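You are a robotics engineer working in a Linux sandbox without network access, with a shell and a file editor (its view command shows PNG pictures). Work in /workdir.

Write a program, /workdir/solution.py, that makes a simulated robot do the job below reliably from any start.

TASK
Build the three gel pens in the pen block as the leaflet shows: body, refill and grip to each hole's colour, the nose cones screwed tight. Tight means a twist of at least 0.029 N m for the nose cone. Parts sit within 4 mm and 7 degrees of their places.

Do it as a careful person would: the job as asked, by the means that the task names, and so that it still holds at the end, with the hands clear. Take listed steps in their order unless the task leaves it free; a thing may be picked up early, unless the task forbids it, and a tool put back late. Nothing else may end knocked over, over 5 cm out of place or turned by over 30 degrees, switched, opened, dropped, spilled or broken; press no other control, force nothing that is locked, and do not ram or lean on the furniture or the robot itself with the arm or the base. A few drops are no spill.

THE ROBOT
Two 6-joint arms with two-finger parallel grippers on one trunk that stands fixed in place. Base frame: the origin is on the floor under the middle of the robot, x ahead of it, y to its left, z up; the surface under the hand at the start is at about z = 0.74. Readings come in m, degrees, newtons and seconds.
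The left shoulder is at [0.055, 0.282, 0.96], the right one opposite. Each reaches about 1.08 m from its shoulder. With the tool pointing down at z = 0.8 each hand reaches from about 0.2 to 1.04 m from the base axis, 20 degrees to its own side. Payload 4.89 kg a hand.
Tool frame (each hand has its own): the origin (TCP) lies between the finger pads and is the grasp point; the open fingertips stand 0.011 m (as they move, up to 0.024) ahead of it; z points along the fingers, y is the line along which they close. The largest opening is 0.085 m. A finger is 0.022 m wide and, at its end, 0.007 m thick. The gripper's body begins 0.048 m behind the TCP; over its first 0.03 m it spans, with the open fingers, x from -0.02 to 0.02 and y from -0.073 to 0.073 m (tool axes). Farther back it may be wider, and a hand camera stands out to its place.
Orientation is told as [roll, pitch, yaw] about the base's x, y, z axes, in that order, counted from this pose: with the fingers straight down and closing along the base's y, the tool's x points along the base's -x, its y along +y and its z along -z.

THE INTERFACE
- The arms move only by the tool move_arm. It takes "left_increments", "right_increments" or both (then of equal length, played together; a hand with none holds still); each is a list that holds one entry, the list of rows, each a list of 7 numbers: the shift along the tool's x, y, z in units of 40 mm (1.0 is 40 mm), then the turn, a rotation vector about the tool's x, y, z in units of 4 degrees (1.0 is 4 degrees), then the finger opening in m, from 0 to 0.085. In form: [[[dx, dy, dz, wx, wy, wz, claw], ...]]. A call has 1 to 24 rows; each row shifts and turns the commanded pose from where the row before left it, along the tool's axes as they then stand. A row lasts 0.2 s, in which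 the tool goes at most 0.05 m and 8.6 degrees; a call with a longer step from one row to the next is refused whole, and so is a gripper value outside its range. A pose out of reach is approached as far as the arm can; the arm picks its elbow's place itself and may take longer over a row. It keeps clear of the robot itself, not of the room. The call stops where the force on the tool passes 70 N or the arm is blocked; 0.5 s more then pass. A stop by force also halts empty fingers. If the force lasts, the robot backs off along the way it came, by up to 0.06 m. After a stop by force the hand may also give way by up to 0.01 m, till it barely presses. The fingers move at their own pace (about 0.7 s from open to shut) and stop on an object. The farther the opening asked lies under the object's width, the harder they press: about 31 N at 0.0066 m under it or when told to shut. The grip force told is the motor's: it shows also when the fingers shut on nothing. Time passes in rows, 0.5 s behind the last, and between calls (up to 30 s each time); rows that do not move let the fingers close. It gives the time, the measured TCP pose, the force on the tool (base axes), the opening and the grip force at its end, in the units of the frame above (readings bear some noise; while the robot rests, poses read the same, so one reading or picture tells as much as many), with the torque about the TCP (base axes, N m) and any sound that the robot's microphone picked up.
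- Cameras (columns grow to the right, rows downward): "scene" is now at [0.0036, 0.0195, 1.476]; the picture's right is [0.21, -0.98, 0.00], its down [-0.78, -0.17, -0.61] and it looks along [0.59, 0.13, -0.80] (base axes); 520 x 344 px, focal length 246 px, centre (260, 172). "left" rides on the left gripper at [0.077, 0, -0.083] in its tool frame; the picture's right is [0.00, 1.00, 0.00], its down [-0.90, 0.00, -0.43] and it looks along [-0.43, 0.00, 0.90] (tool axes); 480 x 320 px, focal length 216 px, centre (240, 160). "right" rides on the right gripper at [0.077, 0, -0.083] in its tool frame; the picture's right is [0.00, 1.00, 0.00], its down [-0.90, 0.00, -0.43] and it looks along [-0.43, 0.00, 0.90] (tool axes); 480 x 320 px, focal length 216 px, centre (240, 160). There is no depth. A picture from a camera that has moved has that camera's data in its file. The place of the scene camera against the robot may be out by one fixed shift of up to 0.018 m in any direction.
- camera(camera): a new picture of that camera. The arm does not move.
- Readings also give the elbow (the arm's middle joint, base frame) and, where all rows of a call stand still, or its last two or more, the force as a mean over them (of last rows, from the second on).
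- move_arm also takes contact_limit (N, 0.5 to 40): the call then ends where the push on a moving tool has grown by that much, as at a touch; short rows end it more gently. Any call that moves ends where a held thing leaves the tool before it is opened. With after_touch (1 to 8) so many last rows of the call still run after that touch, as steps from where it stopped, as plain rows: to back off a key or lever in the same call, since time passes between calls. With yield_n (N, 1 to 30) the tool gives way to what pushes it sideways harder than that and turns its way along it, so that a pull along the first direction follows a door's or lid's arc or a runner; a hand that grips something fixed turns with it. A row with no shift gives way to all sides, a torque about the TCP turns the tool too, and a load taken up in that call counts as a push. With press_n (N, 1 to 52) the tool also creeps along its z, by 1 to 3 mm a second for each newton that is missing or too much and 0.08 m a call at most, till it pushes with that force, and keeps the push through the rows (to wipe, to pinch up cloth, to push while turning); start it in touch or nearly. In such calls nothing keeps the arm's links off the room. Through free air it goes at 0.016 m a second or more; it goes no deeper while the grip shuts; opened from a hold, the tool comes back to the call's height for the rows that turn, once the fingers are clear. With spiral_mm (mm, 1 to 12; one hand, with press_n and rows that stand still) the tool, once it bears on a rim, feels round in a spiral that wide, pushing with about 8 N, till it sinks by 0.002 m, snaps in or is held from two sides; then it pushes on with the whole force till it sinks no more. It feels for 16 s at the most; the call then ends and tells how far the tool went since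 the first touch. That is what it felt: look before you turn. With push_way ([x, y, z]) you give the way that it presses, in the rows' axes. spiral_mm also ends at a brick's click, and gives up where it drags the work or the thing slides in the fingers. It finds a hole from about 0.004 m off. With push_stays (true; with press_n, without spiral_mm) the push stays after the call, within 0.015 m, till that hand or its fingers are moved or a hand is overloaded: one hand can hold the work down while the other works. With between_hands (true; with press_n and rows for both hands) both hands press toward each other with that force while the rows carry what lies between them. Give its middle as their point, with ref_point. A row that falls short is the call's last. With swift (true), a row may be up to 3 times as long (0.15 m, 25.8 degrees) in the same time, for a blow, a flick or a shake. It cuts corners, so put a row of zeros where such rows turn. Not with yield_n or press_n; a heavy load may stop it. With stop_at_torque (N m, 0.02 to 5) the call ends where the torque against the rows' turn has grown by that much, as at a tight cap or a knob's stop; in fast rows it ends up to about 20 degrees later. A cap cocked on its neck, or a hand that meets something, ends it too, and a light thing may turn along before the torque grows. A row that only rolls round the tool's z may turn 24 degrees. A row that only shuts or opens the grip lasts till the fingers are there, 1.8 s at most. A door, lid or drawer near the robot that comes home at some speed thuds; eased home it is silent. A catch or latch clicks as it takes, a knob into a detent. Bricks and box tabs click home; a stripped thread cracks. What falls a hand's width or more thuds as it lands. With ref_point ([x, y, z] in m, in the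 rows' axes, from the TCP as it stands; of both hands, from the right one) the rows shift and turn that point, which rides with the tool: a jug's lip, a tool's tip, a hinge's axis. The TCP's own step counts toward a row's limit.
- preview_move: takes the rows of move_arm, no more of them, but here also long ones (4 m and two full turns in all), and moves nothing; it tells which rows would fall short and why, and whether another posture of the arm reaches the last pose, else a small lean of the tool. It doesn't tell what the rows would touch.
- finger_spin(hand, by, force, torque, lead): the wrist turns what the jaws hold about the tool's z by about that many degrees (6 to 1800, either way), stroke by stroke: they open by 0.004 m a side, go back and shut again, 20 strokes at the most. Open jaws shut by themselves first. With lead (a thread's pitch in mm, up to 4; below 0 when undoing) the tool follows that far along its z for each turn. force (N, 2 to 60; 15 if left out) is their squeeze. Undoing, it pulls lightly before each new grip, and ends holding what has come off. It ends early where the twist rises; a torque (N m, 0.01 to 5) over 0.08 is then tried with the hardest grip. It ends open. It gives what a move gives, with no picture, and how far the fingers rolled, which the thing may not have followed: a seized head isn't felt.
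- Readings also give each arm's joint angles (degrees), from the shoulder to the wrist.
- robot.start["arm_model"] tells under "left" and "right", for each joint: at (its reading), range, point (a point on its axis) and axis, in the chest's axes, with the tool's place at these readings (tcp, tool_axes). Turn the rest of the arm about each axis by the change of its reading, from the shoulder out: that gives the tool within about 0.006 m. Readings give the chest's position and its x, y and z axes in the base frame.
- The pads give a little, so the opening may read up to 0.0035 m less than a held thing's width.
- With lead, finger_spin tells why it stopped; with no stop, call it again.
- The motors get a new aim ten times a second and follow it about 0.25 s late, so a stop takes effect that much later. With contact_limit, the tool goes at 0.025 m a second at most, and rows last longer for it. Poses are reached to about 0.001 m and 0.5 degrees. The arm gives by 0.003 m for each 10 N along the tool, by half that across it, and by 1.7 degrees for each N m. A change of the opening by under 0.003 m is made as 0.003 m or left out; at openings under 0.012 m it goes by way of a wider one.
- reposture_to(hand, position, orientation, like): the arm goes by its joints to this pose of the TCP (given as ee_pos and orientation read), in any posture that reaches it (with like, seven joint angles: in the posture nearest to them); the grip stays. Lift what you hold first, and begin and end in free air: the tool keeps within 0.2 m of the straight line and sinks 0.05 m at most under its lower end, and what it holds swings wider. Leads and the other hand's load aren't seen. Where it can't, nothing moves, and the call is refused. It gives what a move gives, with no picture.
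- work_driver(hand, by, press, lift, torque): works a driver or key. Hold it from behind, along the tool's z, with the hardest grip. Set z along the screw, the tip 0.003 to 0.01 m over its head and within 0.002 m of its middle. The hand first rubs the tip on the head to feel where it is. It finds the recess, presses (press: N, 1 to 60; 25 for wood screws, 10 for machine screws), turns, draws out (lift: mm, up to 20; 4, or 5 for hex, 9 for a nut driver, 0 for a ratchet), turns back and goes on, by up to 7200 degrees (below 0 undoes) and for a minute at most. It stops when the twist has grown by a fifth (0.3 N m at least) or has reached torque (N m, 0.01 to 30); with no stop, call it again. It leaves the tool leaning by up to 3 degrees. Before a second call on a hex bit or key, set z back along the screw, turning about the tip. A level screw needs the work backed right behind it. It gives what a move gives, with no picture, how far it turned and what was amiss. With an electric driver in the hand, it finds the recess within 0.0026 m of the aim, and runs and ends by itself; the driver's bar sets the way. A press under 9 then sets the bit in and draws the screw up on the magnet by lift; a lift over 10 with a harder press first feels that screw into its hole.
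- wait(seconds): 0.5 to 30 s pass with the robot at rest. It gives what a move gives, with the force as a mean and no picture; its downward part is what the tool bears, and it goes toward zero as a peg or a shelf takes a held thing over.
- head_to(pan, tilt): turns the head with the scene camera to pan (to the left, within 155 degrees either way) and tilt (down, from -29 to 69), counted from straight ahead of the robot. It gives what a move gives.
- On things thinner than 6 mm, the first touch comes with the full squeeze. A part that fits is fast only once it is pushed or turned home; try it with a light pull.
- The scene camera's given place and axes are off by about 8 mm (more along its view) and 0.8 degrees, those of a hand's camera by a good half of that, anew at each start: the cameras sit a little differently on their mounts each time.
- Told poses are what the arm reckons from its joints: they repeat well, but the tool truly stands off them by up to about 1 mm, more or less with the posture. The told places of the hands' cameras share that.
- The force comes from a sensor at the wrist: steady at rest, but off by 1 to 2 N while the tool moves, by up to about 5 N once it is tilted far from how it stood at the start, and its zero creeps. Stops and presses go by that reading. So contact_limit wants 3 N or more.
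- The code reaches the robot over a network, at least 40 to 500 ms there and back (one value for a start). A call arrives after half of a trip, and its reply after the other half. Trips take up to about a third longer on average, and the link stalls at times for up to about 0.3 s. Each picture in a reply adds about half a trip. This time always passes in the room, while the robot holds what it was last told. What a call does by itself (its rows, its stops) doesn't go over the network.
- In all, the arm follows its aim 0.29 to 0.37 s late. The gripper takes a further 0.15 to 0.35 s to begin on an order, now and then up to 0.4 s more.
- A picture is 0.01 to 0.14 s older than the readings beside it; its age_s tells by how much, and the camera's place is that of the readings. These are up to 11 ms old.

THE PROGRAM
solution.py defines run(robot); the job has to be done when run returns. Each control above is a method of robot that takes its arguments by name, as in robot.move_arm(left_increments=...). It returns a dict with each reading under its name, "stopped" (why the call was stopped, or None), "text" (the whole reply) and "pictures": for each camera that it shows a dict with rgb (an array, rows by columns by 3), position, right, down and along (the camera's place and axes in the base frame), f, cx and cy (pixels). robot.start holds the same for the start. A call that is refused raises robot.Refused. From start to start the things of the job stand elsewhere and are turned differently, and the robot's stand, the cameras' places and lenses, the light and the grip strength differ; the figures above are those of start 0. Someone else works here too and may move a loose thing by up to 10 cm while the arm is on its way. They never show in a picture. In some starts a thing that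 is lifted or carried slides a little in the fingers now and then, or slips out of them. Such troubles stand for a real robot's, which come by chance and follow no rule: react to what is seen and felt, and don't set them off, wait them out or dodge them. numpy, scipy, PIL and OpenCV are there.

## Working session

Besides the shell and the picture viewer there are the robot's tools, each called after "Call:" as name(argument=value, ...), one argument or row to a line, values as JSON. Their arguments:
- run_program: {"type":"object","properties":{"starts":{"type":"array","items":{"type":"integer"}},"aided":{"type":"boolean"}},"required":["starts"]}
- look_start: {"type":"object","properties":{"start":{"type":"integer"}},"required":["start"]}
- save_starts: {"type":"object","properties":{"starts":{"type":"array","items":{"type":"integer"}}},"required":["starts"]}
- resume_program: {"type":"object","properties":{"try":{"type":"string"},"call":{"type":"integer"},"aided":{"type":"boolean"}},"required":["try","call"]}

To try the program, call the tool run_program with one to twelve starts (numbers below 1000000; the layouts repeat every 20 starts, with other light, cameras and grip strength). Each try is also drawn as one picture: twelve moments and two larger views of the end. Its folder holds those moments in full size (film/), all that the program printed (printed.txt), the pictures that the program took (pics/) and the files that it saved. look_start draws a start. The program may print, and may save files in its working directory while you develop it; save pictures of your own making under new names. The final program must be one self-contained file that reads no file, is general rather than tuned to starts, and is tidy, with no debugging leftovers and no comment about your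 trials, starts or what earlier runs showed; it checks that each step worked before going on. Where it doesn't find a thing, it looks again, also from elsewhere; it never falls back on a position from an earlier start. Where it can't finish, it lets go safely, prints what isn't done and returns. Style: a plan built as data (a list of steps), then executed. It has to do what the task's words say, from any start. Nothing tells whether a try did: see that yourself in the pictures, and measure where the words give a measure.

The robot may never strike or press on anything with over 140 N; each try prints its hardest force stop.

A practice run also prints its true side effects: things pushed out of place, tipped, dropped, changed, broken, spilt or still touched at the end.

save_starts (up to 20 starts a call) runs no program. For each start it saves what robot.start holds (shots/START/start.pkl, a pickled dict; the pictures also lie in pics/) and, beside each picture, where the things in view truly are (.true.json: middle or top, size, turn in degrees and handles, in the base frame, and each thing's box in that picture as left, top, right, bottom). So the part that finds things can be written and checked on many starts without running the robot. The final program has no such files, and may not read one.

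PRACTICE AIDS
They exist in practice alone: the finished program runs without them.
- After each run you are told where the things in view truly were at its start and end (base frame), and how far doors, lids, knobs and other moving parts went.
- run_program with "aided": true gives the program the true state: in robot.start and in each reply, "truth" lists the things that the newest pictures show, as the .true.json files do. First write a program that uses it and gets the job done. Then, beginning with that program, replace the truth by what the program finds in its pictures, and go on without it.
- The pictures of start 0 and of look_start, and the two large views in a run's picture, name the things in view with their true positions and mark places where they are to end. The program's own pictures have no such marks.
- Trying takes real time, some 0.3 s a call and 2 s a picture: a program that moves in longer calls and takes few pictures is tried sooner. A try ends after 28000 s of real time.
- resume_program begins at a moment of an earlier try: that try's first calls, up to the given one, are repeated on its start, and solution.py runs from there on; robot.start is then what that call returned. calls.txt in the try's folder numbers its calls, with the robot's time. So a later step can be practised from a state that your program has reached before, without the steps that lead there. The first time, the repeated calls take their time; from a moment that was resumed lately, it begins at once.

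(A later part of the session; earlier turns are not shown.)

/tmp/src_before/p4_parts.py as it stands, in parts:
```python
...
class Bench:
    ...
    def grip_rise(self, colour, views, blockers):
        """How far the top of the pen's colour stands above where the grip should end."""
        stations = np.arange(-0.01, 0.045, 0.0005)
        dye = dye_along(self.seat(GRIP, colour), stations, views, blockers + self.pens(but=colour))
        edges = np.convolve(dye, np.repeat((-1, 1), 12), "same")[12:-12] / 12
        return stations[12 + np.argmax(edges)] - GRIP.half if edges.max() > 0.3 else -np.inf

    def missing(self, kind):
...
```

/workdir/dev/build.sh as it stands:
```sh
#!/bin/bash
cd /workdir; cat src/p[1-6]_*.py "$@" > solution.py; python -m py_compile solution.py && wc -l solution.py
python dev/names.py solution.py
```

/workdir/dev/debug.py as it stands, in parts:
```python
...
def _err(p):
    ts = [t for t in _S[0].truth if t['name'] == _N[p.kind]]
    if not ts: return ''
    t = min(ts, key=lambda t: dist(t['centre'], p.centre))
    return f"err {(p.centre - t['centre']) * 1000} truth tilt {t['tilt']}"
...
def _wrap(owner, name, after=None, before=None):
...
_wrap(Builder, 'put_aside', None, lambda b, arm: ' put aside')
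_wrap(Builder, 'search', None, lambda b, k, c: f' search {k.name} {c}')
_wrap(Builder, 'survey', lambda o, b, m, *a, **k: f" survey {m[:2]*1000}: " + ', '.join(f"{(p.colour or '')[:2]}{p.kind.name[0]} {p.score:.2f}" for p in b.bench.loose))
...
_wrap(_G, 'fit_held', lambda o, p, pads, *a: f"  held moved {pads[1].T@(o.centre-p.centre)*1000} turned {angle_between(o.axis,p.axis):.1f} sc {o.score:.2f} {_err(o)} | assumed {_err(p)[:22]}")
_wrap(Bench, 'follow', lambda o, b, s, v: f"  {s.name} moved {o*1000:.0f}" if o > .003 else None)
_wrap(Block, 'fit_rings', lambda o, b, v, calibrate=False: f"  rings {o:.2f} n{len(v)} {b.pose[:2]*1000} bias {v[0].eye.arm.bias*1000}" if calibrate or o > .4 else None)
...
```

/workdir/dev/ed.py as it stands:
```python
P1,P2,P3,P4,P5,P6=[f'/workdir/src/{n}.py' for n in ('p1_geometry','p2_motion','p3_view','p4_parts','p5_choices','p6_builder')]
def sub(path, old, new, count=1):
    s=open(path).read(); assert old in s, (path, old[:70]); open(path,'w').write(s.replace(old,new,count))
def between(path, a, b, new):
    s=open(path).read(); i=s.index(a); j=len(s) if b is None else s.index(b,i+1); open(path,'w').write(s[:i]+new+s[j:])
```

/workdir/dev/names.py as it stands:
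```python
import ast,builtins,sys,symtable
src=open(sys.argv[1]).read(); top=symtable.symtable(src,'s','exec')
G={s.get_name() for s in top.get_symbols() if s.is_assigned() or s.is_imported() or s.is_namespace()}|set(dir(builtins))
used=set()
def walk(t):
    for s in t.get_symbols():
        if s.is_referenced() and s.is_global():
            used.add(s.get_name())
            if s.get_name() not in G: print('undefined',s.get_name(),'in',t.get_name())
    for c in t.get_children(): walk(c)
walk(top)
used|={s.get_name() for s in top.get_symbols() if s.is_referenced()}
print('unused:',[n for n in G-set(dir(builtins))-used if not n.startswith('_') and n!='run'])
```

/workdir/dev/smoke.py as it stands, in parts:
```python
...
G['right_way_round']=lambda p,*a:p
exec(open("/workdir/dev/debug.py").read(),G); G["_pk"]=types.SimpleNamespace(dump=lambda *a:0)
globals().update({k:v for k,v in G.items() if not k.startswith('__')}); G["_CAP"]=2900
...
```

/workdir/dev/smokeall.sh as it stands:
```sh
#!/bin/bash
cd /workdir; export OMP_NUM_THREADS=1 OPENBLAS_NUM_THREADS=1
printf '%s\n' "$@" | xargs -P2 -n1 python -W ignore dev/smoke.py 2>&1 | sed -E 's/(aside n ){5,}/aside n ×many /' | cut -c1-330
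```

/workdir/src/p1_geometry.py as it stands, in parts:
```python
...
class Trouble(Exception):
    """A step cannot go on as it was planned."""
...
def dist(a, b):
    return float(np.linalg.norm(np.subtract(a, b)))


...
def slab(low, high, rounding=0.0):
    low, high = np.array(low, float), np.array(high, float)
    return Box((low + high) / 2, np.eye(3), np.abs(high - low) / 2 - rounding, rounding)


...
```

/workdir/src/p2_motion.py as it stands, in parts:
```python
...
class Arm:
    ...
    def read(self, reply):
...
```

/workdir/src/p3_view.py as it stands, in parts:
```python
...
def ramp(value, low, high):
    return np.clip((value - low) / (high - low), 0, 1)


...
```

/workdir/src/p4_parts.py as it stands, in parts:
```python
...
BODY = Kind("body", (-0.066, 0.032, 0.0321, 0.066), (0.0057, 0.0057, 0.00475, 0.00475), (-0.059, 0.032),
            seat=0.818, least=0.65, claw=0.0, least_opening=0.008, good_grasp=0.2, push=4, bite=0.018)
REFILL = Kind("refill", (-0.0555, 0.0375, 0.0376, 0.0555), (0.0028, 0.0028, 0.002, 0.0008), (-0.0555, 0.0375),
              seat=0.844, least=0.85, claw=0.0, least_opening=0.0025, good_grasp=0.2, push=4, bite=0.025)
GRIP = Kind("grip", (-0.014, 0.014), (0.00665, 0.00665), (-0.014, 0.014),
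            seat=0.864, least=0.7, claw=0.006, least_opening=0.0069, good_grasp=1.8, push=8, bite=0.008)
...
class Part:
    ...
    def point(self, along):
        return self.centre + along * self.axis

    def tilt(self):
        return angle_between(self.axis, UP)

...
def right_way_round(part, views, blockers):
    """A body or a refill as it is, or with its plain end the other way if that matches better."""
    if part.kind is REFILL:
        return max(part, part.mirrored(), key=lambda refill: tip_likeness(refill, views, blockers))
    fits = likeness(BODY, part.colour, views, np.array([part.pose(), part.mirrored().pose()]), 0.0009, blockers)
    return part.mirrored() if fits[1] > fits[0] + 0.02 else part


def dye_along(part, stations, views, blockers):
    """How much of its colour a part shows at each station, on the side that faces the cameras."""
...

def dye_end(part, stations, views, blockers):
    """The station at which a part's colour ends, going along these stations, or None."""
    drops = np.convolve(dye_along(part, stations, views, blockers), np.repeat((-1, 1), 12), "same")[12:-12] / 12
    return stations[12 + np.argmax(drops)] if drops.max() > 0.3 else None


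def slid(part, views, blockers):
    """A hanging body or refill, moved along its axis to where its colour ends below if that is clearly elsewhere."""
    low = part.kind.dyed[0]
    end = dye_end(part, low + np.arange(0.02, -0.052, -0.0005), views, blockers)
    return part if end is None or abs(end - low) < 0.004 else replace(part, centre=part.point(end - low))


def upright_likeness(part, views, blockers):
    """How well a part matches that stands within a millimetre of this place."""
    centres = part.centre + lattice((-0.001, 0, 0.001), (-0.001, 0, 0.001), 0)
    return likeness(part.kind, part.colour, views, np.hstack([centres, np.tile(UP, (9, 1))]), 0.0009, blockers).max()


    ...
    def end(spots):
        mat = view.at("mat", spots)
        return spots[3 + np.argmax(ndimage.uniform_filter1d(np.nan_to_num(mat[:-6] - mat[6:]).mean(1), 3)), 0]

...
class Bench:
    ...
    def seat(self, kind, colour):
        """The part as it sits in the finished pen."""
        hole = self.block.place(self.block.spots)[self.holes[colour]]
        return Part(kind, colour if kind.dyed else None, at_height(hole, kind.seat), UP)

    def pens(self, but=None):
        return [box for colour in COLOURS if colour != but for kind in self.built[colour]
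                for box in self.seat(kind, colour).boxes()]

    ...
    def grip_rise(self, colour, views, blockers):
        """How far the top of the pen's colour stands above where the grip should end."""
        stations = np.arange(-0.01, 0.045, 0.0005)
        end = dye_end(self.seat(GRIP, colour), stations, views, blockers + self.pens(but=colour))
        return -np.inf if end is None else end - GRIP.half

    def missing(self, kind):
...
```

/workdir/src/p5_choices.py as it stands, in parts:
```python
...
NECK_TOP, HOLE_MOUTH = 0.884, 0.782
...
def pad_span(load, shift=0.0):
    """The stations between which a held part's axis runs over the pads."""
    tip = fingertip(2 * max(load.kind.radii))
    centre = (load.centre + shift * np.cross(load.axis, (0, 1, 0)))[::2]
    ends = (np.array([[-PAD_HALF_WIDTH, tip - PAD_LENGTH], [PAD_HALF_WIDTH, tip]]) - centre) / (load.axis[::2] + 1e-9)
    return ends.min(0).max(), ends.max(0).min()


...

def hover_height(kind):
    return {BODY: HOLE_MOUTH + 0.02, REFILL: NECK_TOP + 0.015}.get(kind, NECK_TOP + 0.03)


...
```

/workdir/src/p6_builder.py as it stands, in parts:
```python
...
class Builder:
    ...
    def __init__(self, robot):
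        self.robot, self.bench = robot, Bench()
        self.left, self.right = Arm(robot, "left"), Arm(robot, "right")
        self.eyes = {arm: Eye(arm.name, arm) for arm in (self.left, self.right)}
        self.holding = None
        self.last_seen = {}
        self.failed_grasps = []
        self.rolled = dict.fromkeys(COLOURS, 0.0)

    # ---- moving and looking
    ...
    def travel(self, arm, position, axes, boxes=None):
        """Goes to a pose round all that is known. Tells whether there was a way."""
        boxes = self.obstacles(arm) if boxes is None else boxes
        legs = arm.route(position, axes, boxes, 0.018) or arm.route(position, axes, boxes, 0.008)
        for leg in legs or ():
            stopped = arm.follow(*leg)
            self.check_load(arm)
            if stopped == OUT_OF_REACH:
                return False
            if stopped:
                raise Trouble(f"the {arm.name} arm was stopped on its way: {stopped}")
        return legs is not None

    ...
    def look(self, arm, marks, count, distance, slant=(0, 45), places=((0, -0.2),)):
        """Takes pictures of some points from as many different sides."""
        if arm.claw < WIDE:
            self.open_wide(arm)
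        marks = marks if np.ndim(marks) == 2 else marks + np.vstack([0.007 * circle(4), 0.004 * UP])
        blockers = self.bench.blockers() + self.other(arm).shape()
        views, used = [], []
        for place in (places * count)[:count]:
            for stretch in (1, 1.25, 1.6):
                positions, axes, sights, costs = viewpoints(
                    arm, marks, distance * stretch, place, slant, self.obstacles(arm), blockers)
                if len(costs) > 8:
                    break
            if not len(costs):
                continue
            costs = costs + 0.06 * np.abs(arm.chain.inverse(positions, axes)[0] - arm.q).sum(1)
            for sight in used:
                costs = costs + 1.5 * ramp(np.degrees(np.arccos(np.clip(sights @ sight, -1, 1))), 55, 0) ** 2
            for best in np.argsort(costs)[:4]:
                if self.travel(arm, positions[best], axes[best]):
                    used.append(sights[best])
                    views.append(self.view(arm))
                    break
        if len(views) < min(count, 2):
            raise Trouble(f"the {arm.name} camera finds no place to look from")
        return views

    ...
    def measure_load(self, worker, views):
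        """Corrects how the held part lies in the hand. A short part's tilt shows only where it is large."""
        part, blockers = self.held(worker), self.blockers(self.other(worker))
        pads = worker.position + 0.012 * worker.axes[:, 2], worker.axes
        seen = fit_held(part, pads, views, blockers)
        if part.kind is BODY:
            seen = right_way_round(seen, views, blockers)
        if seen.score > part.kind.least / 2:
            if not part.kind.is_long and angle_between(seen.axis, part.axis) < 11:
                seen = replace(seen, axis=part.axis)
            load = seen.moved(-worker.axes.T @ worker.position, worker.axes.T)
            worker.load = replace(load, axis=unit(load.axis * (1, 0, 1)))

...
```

```bash
cd /workdir; export OMP_NUM_THREADS=1 OPENBLAS_NUM_THREADS=1; python - <<'E'
exec(open('/workdir/dev/ed.py').read())
between(P4,'def dye_end(','def upright_likeness(','''def slid(part, views, blockers):
    """A hanging body or refill, moved down along its axis if its colour clearly goes on below where it should end."""
    shifts = np.arange(0.02, -0.055, -0.0005)
    dye = ndimage.uniform_filter1d(dye_along(part, part.kind.dyed[0] + shifts, views, blockers), 5)
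    usual = np.median(dye[:30])
    shift = shifts[np.argmax(dye < 0.35 * usual)]
    return replace(part, centre=part.point(shift)) if usual > 0.25 and shift < -0.007 else part


''')
sub(P4,'''        end = dye_end(self.seat(GRIP, colour), stations, views, blockers + self.pens(but=colour))
        return -np.inf if end is None else end - GRIP.half
''','''        dye = dye_along(self.seat(GRIP, colour), stations, views, blockers + self.pens(but=colour))
        edges = np.convolve(dye, np.repeat((-1, 1), 12), "same")[12:-12] / 12
        return stations[12 + np.argmax(edges)] - GRIP.half if edges.max() > 0.3 else -np.inf
''')
sub(P5,"{BODY: HOLE_MOUTH + 0.02, REFILL: NECK_TOP + 0.015}.get(kind, NECK_TOP + 0.03)","{BODY: HOLE_MOUTH + 0.04, REFILL: NECK_TOP + 0.045}.get(kind, NECK_TOP + 0.03)")
sub(P5,"def hover_height(kind):\n",'def hover_height(kind):\n    """Where a part\'s lower end waits over its pen; a long one stays clear even if it has slid in the fingers."""\n')
sub(P6,'''            seen = right_way_round(seen, views, blockers)
''','''            seen = right_way_round(seen, views, blockers)
        if part.kind.is_long and seen.tilt() < 45:
            seen = slid(seen, views, blockers)
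''')
E
grep -n "def slid" -B2 -A12 src/p4_parts.py; sed -n '/^def deepest/,/^def seatings/p' src/p5_choices.py; sed -n '/^def rim_height/,/^def /p' src/p5_choices.py; sed -n 25,60p dev/smoke.py
```

```text
269-
270-
271:def slid(part, views, blockers):
272-    """A hanging body or refill, moved down along its axis if its colour clearly goes on below where it should end."""
273-    shifts = np.arange(0.02, -0.055, -0.0005)
274-    dye = ndimage.uniform_filter1d(dye_along(part, part.kind.dyed[0] + shifts, views, blockers), 5)
275-    usual = np.median(dye[:30])
276-    shift = shifts[np.argmax(dye < 0.35 * usual)]
277-    return replace(part, centre=part.point(shift)) if usual > 0.25 and shift < -0.007 else part
278-
279-
280-def upright_likeness(part, views, blockers):
281-    """How well a part matches that stands within a millimetre of this place."""
282-    centres = part.centre + lattice((-0.001, 0, 0.001), (-0.001, 0, 0.001), 0)
283-    return likeness(part.kind, part.colour, views, np.hstack([centres, np.tile(UP, (9, 1))]), 0.0009, blockers).max()
def deepest(load):
    """The height of a part's lower end when the hand has taken it as far as it can."""
    kind = load.kind
    if kind is REFILL:
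        return NECK_TOP - kind.half - pad_span(load)[0]
    return kind.seat - kind.half + THREAD_DEPTH * (kind is CONE)


def hover_height(kind):
    """Where a part's lower end waits over its pen; a long one stays clear even if it has slid in the fingers."""
    return {BODY: HOLE_MOUTH + 0.04, REFILL: NECK_TOP + 0.045}.get(kind, NECK_TOP + 0.03)


def screwing_position(body):
    """Where the TCP is when the fingertips take the nose cone's rim, just above the grip."""
    return body.point(GRIP.seat + GRIP.half + 0.0018 - BODY.seat + fingertip(0.013))


def ease(gaps, spare):
    """A merit for room round an arm and in its joints; below 0 where there is too little."""
    return np.where((gaps > 0.0025) & (spare > 2), 50 * np.minimum(gaps, 0.02) + np.minimum(spare, 25) / 25, -9)


def seatings(arm, load, seat, boxes):
def rim_height(kind):
    return HOLE_MOUTH if kind is BODY else NECK_TOP


def tool_position(load, axes, seat, bottom):
        for r in rows:
            if np.linalg.norm(r[:3])*.04>.05 or np.linalg.norm(r[3:6])*4>8.6 or not 0<=r[6]<=.085: raise RuntimeError(f'row {r}')
            S[0]=S[0]+S[1]@np.array(r[:3])*.04; S[1]=S[1]@turn(np.radians(r[3:6])*4); S[2]=r[6] if r[6]>.0065 else .0115
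        s.t+=.2*len(rows)+.9
        return s.reply()
    def finger_spin(s,hand,by,**k):
        by=min(by,max(1080-s.rolled,0)); s.rolled+=by; s.t+=by/12+10; done=s.rolled>=1080; s.rolled*=by>0; s.st[hand][2]=.02
        return s.reply(text='rose'*done,**{'fingers rolled':by})
    def wait(s,seconds): s.t+=seconds+.4; return s.reply()
def go(s,verbose):
    b=pickle.load(open(f'/workdir/data/{s}.bench','rb')); r=Mock(load(s)['start']); B=G['Builder']; ev=[]
    class T(B):
        def lay_out(self):
            for arm in (self.left,self.right): assert self.travel(arm,*arm.home(),ROOM+self.other(arm).shape())
            K=self.bench
            for k,p in zip((K.block,K.board,K.rest,K.leaflet),b['poses']): k.pose=p
            K.holes=b['holes']; K.clutter=[Box(**c) for c in b['clutter']]; K.loose=[Part(**dict(p,kind=KINDS[p['kind']])) for p in b['loose']]
            K.bare=lattice(np.arange(0.34,0.6,0.02),np.arange(-0.4,0.55,0.02),TABLE)
            K.block.found=K.leaflet.seen_close=True; K.shows=lambda *a:True; K.refill_inverted=lambda *a:False; K.grip_rise=lambda *a:0; K.follow=lambda *a:0; K.scan=lambda *a,**k:None
        def calibrate(self,side): pass
        def view(self,arm,picture=None): r.pics+=1; r.t+=.6; return types.SimpleNamespace(meta=0)
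        def search(self,kind,colour,faint=None): return False
        def put_aside(self,arm):
            ev.append('aside '+arm.load.kind.name[0]); B.put_aside(self,arm); p=self.bench.loose[-1]; p.leaning=False
            if p.kind.half>.03 or p.tilt()>30:
                x=rested(p.kind,np.concatenate([p.centre,p.axis])[None],p.kind.lying_tilt,[])[0]; p.centre,p.axis=x[:3],x[3:]
        def sight_pen(self,arm,colour,count,part=None):
            return B.sight_pen(self,arm,colour,count,part)
    for n,f in getattr(sys.modules[__name__],'STUBS',{}).items(): setattr(T,n,f)
    G['Builder']=T; os.makedirs(f'/tmp/smoke/{s}',exist_ok=True); os.chdir(f'/tmp/smoke/{s}')
    out=io.StringIO(); t0=time.process_time()
    with contextlib.redirect_stdout(out): G['run'](r)
    G['Builder']=B; L=[l.split('] ')[-1] for l in open('log.txt').read().strip().split('\n') if '!!!' in l or not (l.startswith('[') or l.startswith('put ') or l.startswith('screw '))]
    print(s,f't {r.t:.0f} calls {r.n} pics {r.pics} cpu {time.process_time()-t0:.0f}',' '.join(ev),'|',' / '.join(dict.fromkeys(L))[:330],flush=True)
try: exec(open('/workdir/dev/stubs.py').read())
except FileNotFoundError: pass
```

```bash
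cd /workdir; export OMP_NUM_THREADS=1 OPENBLAS_NUM_THREADS=1; python - <<'E'
exec(open('/workdir/dev/ed.py').read())
sub(P5,"        return NECK_TOP - kind.half - pad_span(load)[0]","        return max(NECK_TOP - pad_span(load)[0], kind.seat) - kind.half")
sub(P6,'''            if stopped:
                raise Trouble(f"the {arm.name} arm was stopped on its way''','''            if stopped:
                self.barred.append(position)
                raise Trouble(f"the {arm.name} arm was stopped on its way''')
sub(P6,"        self.failed_grasps = []\n","        self.failed_grasps = []\n        self.barred = []    # places on the way to which an arm was stopped\n")
sub(P6,'''            for sight in used:
''','''            for spot in self.barred:
                costs = costs + 5 * ramp(np.linalg.norm(positions - spot, axis=1), 0.1, 0.05)
            for sight in used:
''')
s=open('dev/smoke.py').read()
s=s.replace("            K.bare=lattice","            wx,wy={1:(.97,.76),11:(1.,.69),12:(.96,.77),13:(1.,.73),15:(.95,.78),19:(.97,.77),14:(1.02,.89),17:(.98,.9),18:(1.02,.9)}.get(s%20,(.97,.78)); K.walls=[slab((wx,-2,0),(2,2,2)),slab((-1,wy,0),(2,2,2))]\n            K.bare=lattice")
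open('dev/smoke.py','w').write(s)
s=open('dev/debug.py').read()
s=s.replace("lambda b, k, c: f' search {k.name} {c}'","lambda b, k, c, f=None: f' search {k.name} {c} {bool(f)}'")
s=s.replace("_wrap(Bench, 'follow'","_wrap(_G, 'slid', lambda o, p, *a: f'  slid {dist(o.centre,p.centre)*1000:.0f} {_err(o)}' if o is not p else None)\n_wrap(_G, 'right_way_round', lambda o, p, *a: f'  flipped {p.kind.name}' if o is not p and p.tilt() < 30 else None)\n_wrap(Builder, 'seating', lambda o, b, w, l, *a: f'  seating {o and round(float(o.merit),2)} load {l.centre*1000} {l.axis*10}' if w.load is not None else None)\n_wrap(Bench, 'follow'")
open('dev/debug.py','w').write(s)
E
cat dev/stubs.py 2>/dev/null; sed -n 1,12p dev/smoke.py; tail -5 dev/smoke.py; ls data
```

```text
"""Runs the plan on an ideal mock robot with the vision stubbed out."""
import sys,copy,io,contextlib; sys.path.insert(0,'/workdir/dev'); from lib import *
import os,types
G=src(1,2,3,4,5,6)
G['fit_part']=lambda g,*a,**k:G['replace'](g,score=1.0); G['fit_held']=lambda g,*a,**k:G['replace'](g,score=1.0)
G['right_way_round']=lambda p,*a:p
exec(open("/workdir/dev/debug.py").read(),G); G["_pk"]=types.SimpleNamespace(dump=lambda *a:0)
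globals().update({k:v for k,v in G.items() if not k.startswith('__')}); G["_CAP"]=2900
class Refused(Exception): pass
class Mock:
    Refused=Refused
    def __init__(s,st):
    G['Builder']=B; L=[l.split('] ')[-1] for l in open('log.txt').read().strip().split('\n') if '!!!' in l or not (l.startswith('[') or l.startswith('put ') or l.startswith('screw '))]
    print(s,f't {r.t:.0f} calls {r.n} pics {r.pics} cpu {time.process_time()-t0:.0f}',' '.join(ev),'|',' / '.join(dict.fromkeys(L))[:330],flush=True)
try: exec(open('/workdir/dev/stubs.py').read())
except FileNotFoundError: pass
for s in map(int,sys.argv[1:]): go(s,0)
20.bench
20.pkl
20_left.cal
20_right.cal
21.bench
21.pkl
21_left.cal
21_right.cal
22.bench
22.pkl
22_left.cal
22_right.cal
23.bench
23.pkl
23_left.cal
23_right.cal
24.bench
24.pkl
24_left.cal
24_right.cal
25.bench
25.pkl
25_left.cal
25_right.cal
26.bench
26.pkl
26_left.cal
26_right.cal
27.bench
27.pkl
27_left.cal
27_right.cal
28.bench
28.pkl
28_left.cal
28_right.cal
29.bench
29.pkl
29_left.cal
29_right.cal
30.bench
30.pkl
30_left.cal
30_right.cal
31.bench
31.pkl
31_left.cal
31_right.cal
32.bench
32.pkl
32_left.cal
32_right.cal
33.bench
33.pkl
33_left.cal
33_right.cal
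34.bench
34.pkl
34_left.cal
34_right.cal
35.bench
35.pkl
35_left.cal
35_right.cal
36.bench
36.pkl
36_left.cal
36_right.cal
37.bench
37.pkl
37_left.cal
37_right.cal
38.bench
38.pkl
38_left.cal
38_right.cal
39.bench
39.pkl
39_left.cal
39_right.cal
cone_labels.pkl
```

```bash
cd /workdir; sed -i "s/^G\['right_way_round'\]=lambda p,\*a:p/G['right_way_round']=G['slid']=lambda p,*a:p/" dev/smoke.py; dev/build.sh; awk 'length>120' solution.py; timeout 570 dev/smokeall.sh 31 33 32 35 39 30 26 21
```

```text
2159 solution.py
unused: []
33 t 2111 calls 613 pics 139 cpu 94 aside n aside n aside n | All three pens are built.
31 t 2181 calls 619 pics 139 cpu 108 aside n aside n aside n | All three pens are built.
32 t 2092 calls 603 pics 139 cpu 106 aside n aside n aside n | All three pens are built.
39 t 2166 calls 626 pics 139 cpu 98 aside n aside n aside n | All three pens are built.
35 t 2163 calls 632 pics 139 cpu 197 aside g aside g aside n aside n | All three pens are built.
30 t 2053 calls 594 pics 139 cpu 102 aside n aside n aside n | All three pens are built.
26 t 1765 calls 527 pics 123 cpu 153 aside g aside n aside n | !!! mount nose cone purple: no nose cone is to be found / Not done: put a nose cone on the purple pen; screw the purple pen's nose cone tight
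21 t 2042 calls 598 pics 139 cpu 105 aside n aside n aside n | All three pens are built.
```

```bash
cd /workdir; dev/build.sh dev/debug.py
```

```text
2253 solution.py
unused: []
```

Call:
run_program(
  starts=[110,111,117],
  aided=true,
)

```text
start 110: the program ran to its end; ended at 2266 s after 803 calls; force stops 0; side effects: none; picture: runs/034_start110/film.png
truly, at the start (base frame, m): pen block middle [0.511, 0.121, 0.761], turned -52.0 degrees; gel pen body middle [0.486, 0.376, 0.766], turned -147.0 degrees; gel refill middle [0.6, -0.125, 0.808], turned 90.0 degrees; pen grip middle [0.563, -0.104, 0.764], turned 34.0 degrees; gel pen body middle [0.524, 0.4, 0.766], turned -147.0 degrees; gel refill middle [0.6, -0.035, 0.808], turned 90.0 degrees; pen grip middle [0.56, -0.017, 0.764], turned -21.0 degrees; gel pen body middle [0.448, 0.351, 0.766], turned -147.0 degrees; gel refill middle [0.6, -0.08, 0.808], turned 90.0 degrees; pen grip middle [0.63, -0.118, 0.754], turned -52.0 degrees; nose cone middle [0.531, -0.053, 0.755], turned -79.0 degrees; nose cone middle [0.584, -0.195, 0.745], turned -147.0 degrees; nose cone middle [0.51, -0.057, 0.756], turned 73.0 degrees; folded purple t-shirt middle [0.73, -0.329, 0.771], turned -89.0 degrees; folded purple t-shirt middle [0.74, -0.325, 0.75], turned -91.0 degrees; gel pen leaflet middle [0.782, 0.228, 0.873], turned -98.0 degrees
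truly, at the end (base frame, m): pen block middle [0.511, 0.122, 0.761], turned -52.0 degrees; gel pen body middle [0.477, 0.165, 0.818], turned -117.0 degrees; pen grip middle [0.477, 0.165, 0.864], turned 107.0 degrees; gel pen body middle [0.511, 0.122, 0.818], turned -137.0 degrees; pen grip middle [0.511, 0.122, 0.864], turned -99.0 degrees; gel pen body middle [0.545, 0.078, 0.818], turned -149.0 degrees; pen grip middle [0.545, 0.078, 0.864], turned 59.0 degrees; nose cone middle [0.545, 0.078, 0.889], turned -57.0 degrees; nose cone middle [0.477, 0.165, 0.889], turned 61.0 degrees; nose cone middle [0.511, 0.122, 0.889], turned -120.0 degrees; pen rest middle [0.486, 0.376, 0.752], turned -57.0 degrees; folded purple t-shirt middle [0.73, -0.329, 0.771], turned -89.0 degrees
1 troubles; All three pens are built. ; last: screw purple

start 111: the program ran to its end; ended at 2573 s after 872 calls; force stops 0; side effects: none; picture: runs/034_start111/film.png
truly, at the start (base frame, m): pen block middle [0.59, 0.068, 0.761], turned -170.0 degrees; gel pen body middle [0.567, 0.295, 0.766], turned 141.0 degrees; gel refill middle [0.64, -0.26, 0.808], turned 82.0 degrees; pen grip middle [0.613, -0.306, 0.746], turned 173.0 degrees; gel pen body middle [0.602, 0.267, 0.766], turned 141.0 degrees; gel refill middle [0.653, -0.171, 0.808], turned 82.0 degrees; pen grip middle [0.572, -0.275, 0.764], turned 178.0 degrees; gel pen body middle [0.532, 0.323, 0.766], turned 141.0 degrees; gel refill middle [0.647, -0.216, 0.808], turned 82.0 degrees; pen grip middle [0.576, -0.188, 0.756], turned 117.0 degrees; nose cone middle [0.58, -0.232, 0.755], turned 148.0 degrees; nose cone middle [0.537, -0.113, 0.745], turned -54.0 degrees; nose cone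 middle [0.613, -0.157, 0.755], turned -146.0 degrees; pen rest middle [0.567, 0.295, 0.752], turned -129.0 degrees; folded purple t-shirt middle [0.78, -0.43, 0.771], turned -89.0 degrees; gel pen leaflet middle [0.851, -0.066, 0.873], turned -94.0 degrees
truly, at the end (base frame, m): pen block middle [0.59, 0.067, 0.761], turned -171.0 degrees; gel pen body middle [0.643, 0.076, 0.818], turned -24.0 degrees; pen grip middle [0.643, 0.076, 0.864], turned -70.0 degrees; gel pen body middle [0.589, 0.067, 0.818], turned -5.0 degrees; pen grip middle [0.589, 0.067, 0.864], turned 135.0 degrees; gel pen body middle [0.535, 0.058, 0.818], turned -22.0 degrees; pen grip middle [0.535, 0.058, 0.864], turned -127.0 degrees; nose cone middle [0.535, 0.058, 0.889], turned -109.0 degrees; nose cone middle [0.643, 0.076, 0.889], turned 177.0 degrees; nose cone middle [0.589, 0.067, 0.889], turned 135.0 degrees; pen rest middle [0.567, 0.295, 0.752], turned -129.0 degrees; pen parts board middle [0.597, -0.209, 0.76], turned -98.0 degrees
2 troubles; All three pens are built. ; last: screw purple

start 117: the program ran to its end; ended at 2408 s after 812 calls; force stops 0; side effects: none; picture: runs/034_start117/film.png
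truly, at the start (base frame, m): pen block middle [0.515, 0.295, 0.761], turned 11.0 degrees; gel pen body middle [0.536, 0.475, 0.766], turned 177.0 degrees; gel refill middle [0.599, -0.045, 0.808], turned 90.0 degrees; pen grip middle [0.507, 0.063, 0.764], turned 115.0 degrees; gel pen body middle [0.581, 0.473, 0.766], turned 177.0 degrees; gel refill middle [0.598, 0.045, 0.808], turned 90.0 degrees; pen grip middle [0.629, 0.035, 0.754], turned -100.0 degrees; gel pen body middle [0.491, 0.477, 0.766], turned 177.0 degrees; gel refill middle [0.599, 0.0, 0.808], turned 90.0 degrees; pen grip middle [0.537, -0.093, 0.746], turned 0.0 degrees; nose cone middle [0.467, 0.008, 0.745], turned 171.0 degrees; nose cone middle [0.559, 0.097, 0.745], turned -158.0 degrees; nose cone middle [0.61, 0.085, 0.745], turned -81.0 degrees; gel pen leaflet middle [0.815, 0.343, 0.873], turned -75.0 degrees; pen rest middle [0.536, 0.475, 0.752], turned -93.0 degrees; pen parts board middle [0.549, 0.0, 0.76], turned -90.0 degrees
truly, at the end (base frame, m): pen block middle [0.513, 0.295, 0.761], turned 11.0 degrees; gel pen body middle [0.459, 0.284, 0.818], turned 125.0 degrees; pen grip middle [0.459, 0.284, 0.864], turned -12.0 degrees; gel pen body middle [0.513, 0.295, 0.818], turned 134.0 degrees; pen grip middle [0.513, 0.295, 0.864], turned -177.0 degrees; gel pen body middle [0.567, 0.305, 0.818], turned 139.0 degrees; pen grip middle [0.567, 0.305, 0.864], turned 34.0 degrees; nose cone middle [0.513, 0.295, 0.889], turned 120.0 degrees; nose cone middle [0.459, 0.284, 0.889], turned -3.0 degrees; nose cone middle [0.567, 0.305, 0.889], turned 179.0 degrees; pen rest middle [0.536, 0.475, 0.752], turned -93.0 degrees
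0 troubles; All three pens are built. ; last: screw purple
```

```bash
cd /workdir; cp /tmp/sol_033.py /tmp/keep.py; for s in 110 111 117; do echo "#### $s"; grep -E "held moved|slid|flipped|!!!|Putting|== mount \['(body|refill|grip)|seating None|spiral|stop=[a-su-zA-Z]" runs/034_start$s/log.txt | grep -v finger_spin | sed -E 's/^\[([0-9]+) p[0-9]+ [0-9]+s\]/\1/; s/ cpu [0-9]+//; s/ +/ /g' | cut -c1-150 | grep -v "^[0-9]* == " ; done
```

```text
#### 110
92 held moved [ 1.5 0.1 -0. ] turned 0.4 sc 0.92 err [ 0.7 0.9 -1.4] truth tilt 1 | assumed err [ 0.2 0.3 -0.2] t
128 held moved [-0.5 -0.3 -0.3] turned 0.4 sc 0.71 err [-0.3 1.3 -2.3] truth tilt 0 | assumed err [-0.1 1. -2.9] t
163 held moved [ 0. -0. -0.5] turned 0.9 sc 0.72 err [-0.6 -0.2 -1.1] truth tilt 0 | assumed err [-0.8 -0.4 -1.5] t
201 held moved [ 0.2 -0.9 0.3] turned 0.3 sc 1.08 err [ 0.5 0.9 -0.5] truth tilt 0 | assumed err [-0.4 1.1 -0.2] t
265 held moved [-2.1 -0.8 14.7] turned 1.6 sc 0.80 err [ 0.3 0.2 -1.6] truth tilt 1 | assumed err [-0.7 2.2 13.1] t
273 held moved [0.8 0.6 0. ] turned 0.9 sc 0.75 err [ 0.4 0.7 -1.5] truth tilt 1 | assumed err [ 0.6 -0.3 -1.5] t
313 held moved [-1. -1.1 0.2] turned 0.5 sc 0.92 err [ 0.3 1.2 -0.2] truth tilt 0 | assumed err [-0.7 2.2 -0. ] t
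357 held moved [-0. 1.4 0.7] turned 0.8 sc 0.72 err [-2.2 1.8 -0.7] truth tilt 5 | assumed err [-0.8 1.7 -0. ] t
366 move_arm right [477.8 163.9 909.8] op=0.0127 F=[0.0, 0.0, 0.1] Mz=0.0 stop=sank ['the right tool went since the first touch: [-0.0006, 0.0003, -0.
401 held moved [-1.1 -1. 0.4] turned 1.4 sc 0.85 err [-0.3 0.1 -0.2] truth tilt 0 | assumed err [-0.4 1.7 -0. ] t
442 held moved [ 1.1 -0.4 0.2] turned 1.0 sc 0.62 err [ 0.5 0.4 -0.5] truth tilt 1 | assumed err [-0.3 1.4 -0.3] t
450 move_arm right [543.8 81.1 886.1] op=0.0132 F=[-0.2, 0.0, 1.2] Mz=0.01 stop=sank ['the right tool went since the first touch: [0.0003, -0.0008, -0
528 move_arm right [460.5 151. 894.2] op=0.0127 F=[-0.9, -0.3, -0.7] Mz=-0.01 stop=sank ['the right tool went since the first touch: [-0.0021, 0.0018,
633 move_arm right [495.2 109.4 894.7] op=0.0127 F=[-0.2, -0.8, -0.2] Mz=-0.01 stop=sank ['the right tool went since the first touch: [-0.0011, 0.0036
705 move_arm left [590.3 6.8 968.1] op=0.0 F=[0.9, -2.4, 4.1] Mz=0.17 stop=stopped in row 9 (left hand): the held thing left the tool; the comman []
Putting on the nose cone: the nose cone slipped out of the left hand
705 !!! mount nose cone purple: the nose cone slipped out of the left hand
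758 move_arm right [526.1 63. 887.8] op=0.0127 F=[-0.9, -1.2, -1.9] Mz=0.09 stop=sank ['the right tool went since the first touch: [-0.0017, 0.0012, -
#### 111
87 held moved [1.6 0.6 0.2] turned 0.3 sc 0.90 err [ 0.1 0.2 -1. ] truth tilt 0 | assumed err [ 0.4 -0.6 0.5] t
91 move_arm left [633. 84.2 813.1] op=0.0115 F=[-4.9, 5.3, 6.9] Mz=0.05 stop=None ['the left tool went since the first touch: [0.0022, 0.0006, 0.0]']
123 held moved [-0.8 0.1 -0.4] turned 0.2 sc 0.79 err [-0.2 -0. 1.4] truth tilt 0 | assumed err [-0.3 -0.1 0.5] t
150 move_arm left [535.1 328.1 815. ] op=0.0 F=[-0.6, 0.4, 0.3] Mz=-0.06 stop=stopped in row 7 (left hand): the held thing left the tool; the comman [
150 !!! mount body purple: the body slipped out of the left hand
187 held moved [ 1.6 0.4 -0.2] turned 0.2 sc 0.82 err [-0.4 0.4 -0.5] truth tilt 0 | assumed err [ 0.4 -0.2 0.8] t
224 held moved [-0.3 -0.1 1.1] turned 0.5 sc 1.04 err [-1. 0.3 -0.9] truth tilt 0 | assumed err [-1.1 0. 0.2] t
268 held moved [-0.5 -0.5 0.5] turned 1.7 sc 0.83 err [-0.8 -1.1 -0.8] truth tilt 1 | assumed err [-1.3 -0.7 -0.3] t
311 held moved [-1. 0.2 0.3] turned 1.1 sc 0.86 err [-0.2 0.4 -0.3] truth tilt 1 | assumed err [-1.1 -0.2 0.1] t
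349 seating None load [ 4. 0. 20.5] [-10. 0. -0.]
349 seating None load [-4. 0. 20.5] [10. 0. -0.]
378 held moved [ 1.4 1.9 -0.4] turned 3.3 sc 1.09 err [-2.6 0.6 -0.1] truth tilt 176 | assumed err [-0.6 0.9 1.1] t
386 move_arm right [638.4 54.9 871.8] op=0.0128 F=[-2.1, -0.9, -1.6] Mz=-0.33 stop=sank ['the right tool went since the first touch: [-0.0028, 0.0009,
425 held moved [-0.6 0.5 -0.7] turned 0.5 sc 0.39 err [-0.9 0.2 0.6] truth tilt 0 | assumed err [-1.3 -0.4 -0.1] t
475 held moved [ 1.2 0.5 -0.8] turned 1.5 sc 1.03 err [-1.9 -0.9 -0.7] truth tilt 180 | assumed err [-0.9 -0.3 0.2] t
484 move_arm right [523.9 37.8 871. ] op=0.0125 F=[-2.4, -0.3, -0.2] Mz=-0.33 stop=sank ['the right tool went since the first touch: [-0.0014, -0.001,
564 move_arm right [657.1 59.6 893.3] op=0.0128 F=[-1.4, -1.0, 0.1] Mz=-0.13 stop=sank ['the right tool went since the first touch: [0.0006, 0.0025, -
652 move_arm right [540.6 -61.8 895.7] op=0.0 F=[-1.0, 0.8, 0.0] Mz=0.01 stop=stopped in row 11 (right hand): the held thing left the tool; the comm [
Putting on the nose cone: the nose cone slipped out of the right hand
652 !!! mount nose cone teal: the nose cone slipped out of the right hand
727 move_arm right [595.8 47.5 894.8] op=0.0128 F=[-0.8, -0.5, 3.6] Mz=-0.26 stop=None ['the right tool went since the first touch: [-0.0004, 0.0006, 
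825 move_arm right [522. 47.1 893.3] op=0.0128 F=[-5.2, -6.0, 6.4] Mz=-0.36 stop=None ['the right tool went since the first touch: [0.001, 0.0037, -0.
#### 117
94 held moved [ 0.5 -0.5 0.9] turned 0.3 sc 0.92 err [ 0.5 1. -1.2] truth tilt 0 | assumed err [ 0.3 0.3 -0.3] t
98 move_arm left [468.9 271.5 811.7] op=0.0113 F=[0.9, -0.6, 2.6] Mz=0.09 stop=sank ['the left tool went since the first touch: [-0.0007, 0.0009, 0.00
131 held moved [ 0.6 -0.2 1.5] turned 0.6 sc 0.75 err [ 0.2 0.3 -2.7] truth tilt 0 | assumed err [ 0.6 -0.6 -1.5] t
135 move_arm left [523.6 282.1 825.1] op=0.0113 F=[-0.4, 0.1, 1.4] Mz=0.06 stop=None ["out of reach, approached as far as the arm can: row 2 (row 2: t
136 move_arm left [523.6 282.1 825.1] op=0.0113 F=[0.1, 0.2, 1.4] Mz=0.12 stop=None [' out of reach, approached as far as the arm can: row 1 (row 1: t
172 held moved [3.1 0.3 1.1] turned 0.2 sc 0.65 err [-0.1 -0.8 -3.9] truth tilt 0 | assumed err [-0.2 -0.1 -0.7] t
176 move_arm left [577. 293.8 811.9] op=0.0115 F=[0.0, 0.2, 3.2] Mz=0.1 stop=sank ['the left tool went since the first touch: [0.0, -0.0006, -0.027]']
209 held moved [-2.3 -0.3 2.1] turned 1.2 sc 0.90 err [-0.2 -1.3 -2.6] truth tilt 2 | assumed err [-0.3 0.4 0.1] t
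217 move_arm right [461.6 283. 912.4] op=0.0055 F=[-1.3, 0.5, 0.7] Mz=-0.06 stop=None ['the right tool went since the first touch: [0.0007, -0.0017, -
252 held moved [-0.5 -0.3 1.4] turned 0.8 sc 0.98 err [-0.4 0.6 -2.1] truth tilt 1 | assumed err [-0.2 0.9 -0.6] t
303 held moved [-1.9 -0.7 1.3] turned 1.2 sc 0.85 err [-0.6 -0.1 -1.6] truth tilt 1 | assumed err [0.5 1.2 0.1] trut
348 held moved [ 0.7 -0.6 -0.2] turned 0.8 sc 0.74 err [ 0.5 -0.1 -1. ] truth tilt 1 | assumed err [-0. 0.7 -1. ] t
356 move_arm right [461.9 282.7 884.7] op=0.0131 F=[0.0, 1.0, 2.1] Mz=-0.01 stop=sank ['the right tool went since the first touch: [0.0017, 0.0004, -0
393 held moved [-1.2 -0.9 -0.1] turned 3.9 sc 0.43 err [-0.5 -0.4 -0.4] truth tilt 0 | assumed err [ 0.4 0.8 -0.5] t
402 move_arm right [515.9 292.9 880.9] op=0.0129 F=[-0.3, 0.6, 2.2] Mz=-0.01 stop=sank ['the right tool went since the first touch: [-0.0005, -0.0004,
443 held moved [0.3 2.1 2.2] turned 5.8 sc 0.81 err [-2.2 -1.2 0.4] truth tilt 0 | assumed err [0.4 0.4 0. ] trut
450 move_arm left [578. 327.7 909.3] op=0.008 F=[2.2, -6.8, 8.8] Mz=-0.42 stop=None ['the left tool went since the first touch: [0.0012, 0.0004, -0.00
Putting on the grip: the grip does not go in
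461 held moved [-0.5 0.1 -1.9] turned 4.3 sc 0.92 err [-2.1 1.3 -0.3] truth tilt 0 | assumed err [-2.5 -0.6 0.2] t
469 move_arm left [572.6 325. 868.3] op=0.0131 F=[2.2, -4.8, 2.6] Mz=-0.45 stop=sank ['the left tool went since the first touch: [-0.0036, -0.0009, -0
546 move_arm right [460. 264. 892.3] op=0.0129 F=[-1.0, 4.3, 1.6] Mz=-0.14 stop=sank ['the right tool went since the first touch: [-0.0003, 0.0014, -0
653 move_arm right [518.1 276.7 891.7] op=0.0129 F=[-1.5, -4.2, 5.4] Mz=-0.15 stop=None ['the right tool went since the first touch: [-0.0012, 0.0025,
763 move_arm right [578.7 290.2 891.9] op=0.0129 F=[-3.5, -4.4, 6.9] Mz=0.02 stop=None ['the right tool went since the first touch: [0.0009, 0.0027, -
```

```bash
cd /workdir && export OMP_NUM_THREADS=1 OPENBLAS_NUM_THREADS=1 && dev/build.sh && awk 'length>120' solution.py | head && wc -l solution.py && cp solution.py /tmp/sol_035.py && grep -n "open(\|pickle\|debug\|truth" solution.py | head -20
```

```text
2159 solution.py
unused: []
2159 solution.py
```

```bash
cd /workdir && grep -n -i "trial\|earlier run\|start [0-9]\|practice\|seen in\|tuned\|TODO\|print(" solution.py | head -40; sed -n 1,40p solution.py; tail -120 solution.py
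```

```text
1947:                print(f"Putting on the {kind.name}: {trouble}")
1980:            print(f"The {colour} refill's tip is too faint to see; as it lies nowhere else, it must be in its body.")
2054:                print("The nose cone binds early; it is undone and started anew.")
2145:            print(f"{step.name}: {trouble}")
2159:    print("Not done: " + "; ".join(step.name for step in undone) if undone else "All three pens are built.")
"""Builds three gel pens in the pen block: bodies, then refills, then grips, then nose cones."""
from dataclasses import dataclass, replace
from itertools import chain, pairwise, permutations, product

import cv2
import numpy as np
from scipy import ndimage, optimize
from scipy.sparse.csgraph import dijkstra
from scipy.spatial.transform import Rotation

UP = np.array([0.0, 0.0, 1.0])
FLIP = np.diag([-1.0, 1.0, -1.0])
TABLE = 0.74


class Trouble(Exception):
    """A step cannot go on as it was planned."""


class Lost(Trouble):
    """A part is nowhere to be found, so that trying again is of no use."""


# ---------------------------------------------------------------- geometry

def unit(v):
    v = np.asarray(v, float)
    return v / np.maximum(np.linalg.norm(v, axis=-1, keepdims=True), 1e-12)


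def dist(a, b):
    return float(np.linalg.norm(np.subtract(a, b)))


def flat_dist(a, b):
    return dist(a[:2], b[:2])


def columns(rows):
    return [np.array(column) for column in zip(*rows)]
        """Screws the nose cone down until it twice withstands well over the twist that counts as tight."""
        if CONE not in self.bench.built[colour]:
            self.mount(CONE, colour)
        worker, position = self.close_from_above(colour)
        if worker.opening < 1.75 * max(CONE.radii):
            self.bench.built[colour].remove(CONE)
            raise Trouble("the fingers find no nose cone to turn")
        snug = False
        for _ in range(10):
            torque = TWIST if self.rolled[colour] < 1.5 * THREAD_DEGREES else 0.7 * TWIST
            rolled, held = self.spin(worker, colour, 400, torque, position[2])
            if snug and held and rolled < 30:
                if self.rolled[colour] > 0.5 * THREAD_DEGREES:
                    return self.back_off()
                print("The nose cone binds early; it is undone and started anew.")
                self.spin(worker, colour, -self.rolled[colour] - 90, 0.3, position[2])
                self.rolled[colour], held = 0.0, False
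            snug = held
            if snug:
                worker.set_claw(0.0)
                worker.follow([worker.aim] * 7, worker.aim_axes @ turn(np.radians(np.arange(3, 22, 3))[:, None] * UP))
                worker.set_claw(SCREW_OPENING)
        raise Trouble("the nose cone does not come tight")

    def spin(self, worker, colour, degrees, torque, height):
        """Turns the nose cone, then sets the open hand upright. Tells how far it went and whether it met the torque."""
        lead = 0.1 if degrees > 0 else -0.1
        reply = self.robot.finger_spin(hand=worker.name, by=float(degrees), force=30, torque=torque, lead=lead)
        worker.rest_here(reply)
        worker.claw = SCREW_OPENING
        worker.line(at_height(worker.aim, height), attitude(bearing(-worker.axes[:, 0])))
        self.rolled[colour] += abs(reply["fingers rolled"])
        return abs(reply["fingers rolled"]), "rose" in reply["text"]

    def back_off(self):
        """Takes the working hand straight up off the pen, and then the helping hand away."""
        block = self.bench.block
        for arm in (self.left, self.right):
            if arm is self.holding or block.pose is None or flat_dist(arm.position, block.pose) > 0.14:
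                continue
            if arm.load is None:
                arm.set_claw(max(arm.claw, SCREW_OPENING))
                rise = NECK_TOP + 0.06 - arm.aim[2]
            else:
                rise = hover_height(arm.load.kind) - self.held(arm).point(-arm.load.kind.half)[2]
            if rise > 0.002:
                arm.line(arm.aim + rise * UP, speed=0.025, contact_limit=15)
        self.let_go()

    def clear_hands(self):
        """Lets go safely and takes both hands away."""
        self.back_off()
        for arm in (self.left, self.right):
            if arm.load is not None:
                self.park(self.other(arm))
                self.put_aside(arm)
        for arm in (self.left, self.right, self.left):
            self.park(arm)


# ---------------------------------------------------------------- the plan

@dataclass(frozen=True)
class Step:
    name: str
    skill: str
    arguments: tuple = ()
    pen: str = None     # the steps of one pen depend on each other; all depend on those of no pen
    tries: int = 3


PLAN = [Step("find the stands", "lay_out"),
        Step("set the left camera true", "calibrate", ("left",)),
        Step("place the stands by the block", "lay_out"),
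        Step("set the right camera true", "calibrate", ("right",)),
        Step("look over the parts board", "take_stock", ("board",)),
        Step("look over the pen rest", "take_stock", ("rest",))]
PLAN += [Step(f"put in the {colour} body", "mount", (BODY, colour), colour, 6) for colour in COLOURS]
PLAN += [Step(f"put in the {colour} refill", "mount", (REFILL, colour), colour, 6) for colour in COLOURS]
PLAN += [Step(f"put on the {colour} grip", "mount", (GRIP, colour), colour, 6) for colour in COLOURS]
PLAN += [step for colour in COLOURS
         for step in (Step(f"put a nose cone on the {colour} pen", "mount", (CONE, colour), colour, 6),
                      Step(f"screw the {colour} pen's nose cone tight", "screw", (colour,), colour))]


def attempt(builder, skill, *arguments):
    """Runs one skill. Gives the trouble that stopped it, be it only a fit that came out empty, or None."""
    try:
        getattr(builder, skill)(*arguments)
    except (Trouble, builder.robot.Refused, ValueError, IndexError) as trouble:
        return trouble
    return None


def work_through(builder, steps):
    """Executes the steps in their order, each with its tries. Gives those that are left undone."""
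    undone = []
    for step in steps:
        if any(failed.pen in (None, step.pen) for failed in undone):
            undone.append(step)
            continue
        for _ in range(step.tries):
            trouble = attempt(builder, step.skill, *step.arguments)
            if trouble is None:
                break
            print(f"{step.name}: {trouble}")
            attempt(builder, "clear_hands")
            if isinstance(trouble, Lost):
                break
        if trouble is not None:
            undone.append(step)
    return undone


def run(robot):
    builder = Builder(robot)
    undone = work_through(builder, PLAN)
    undone = work_through(builder, undone)      # what was in the way may be gone by now
    attempt(builder, "clear_hands")
    print("Not done: " + "; ".join(step.name for step in undone) if undone else "All three pens are built.")
```

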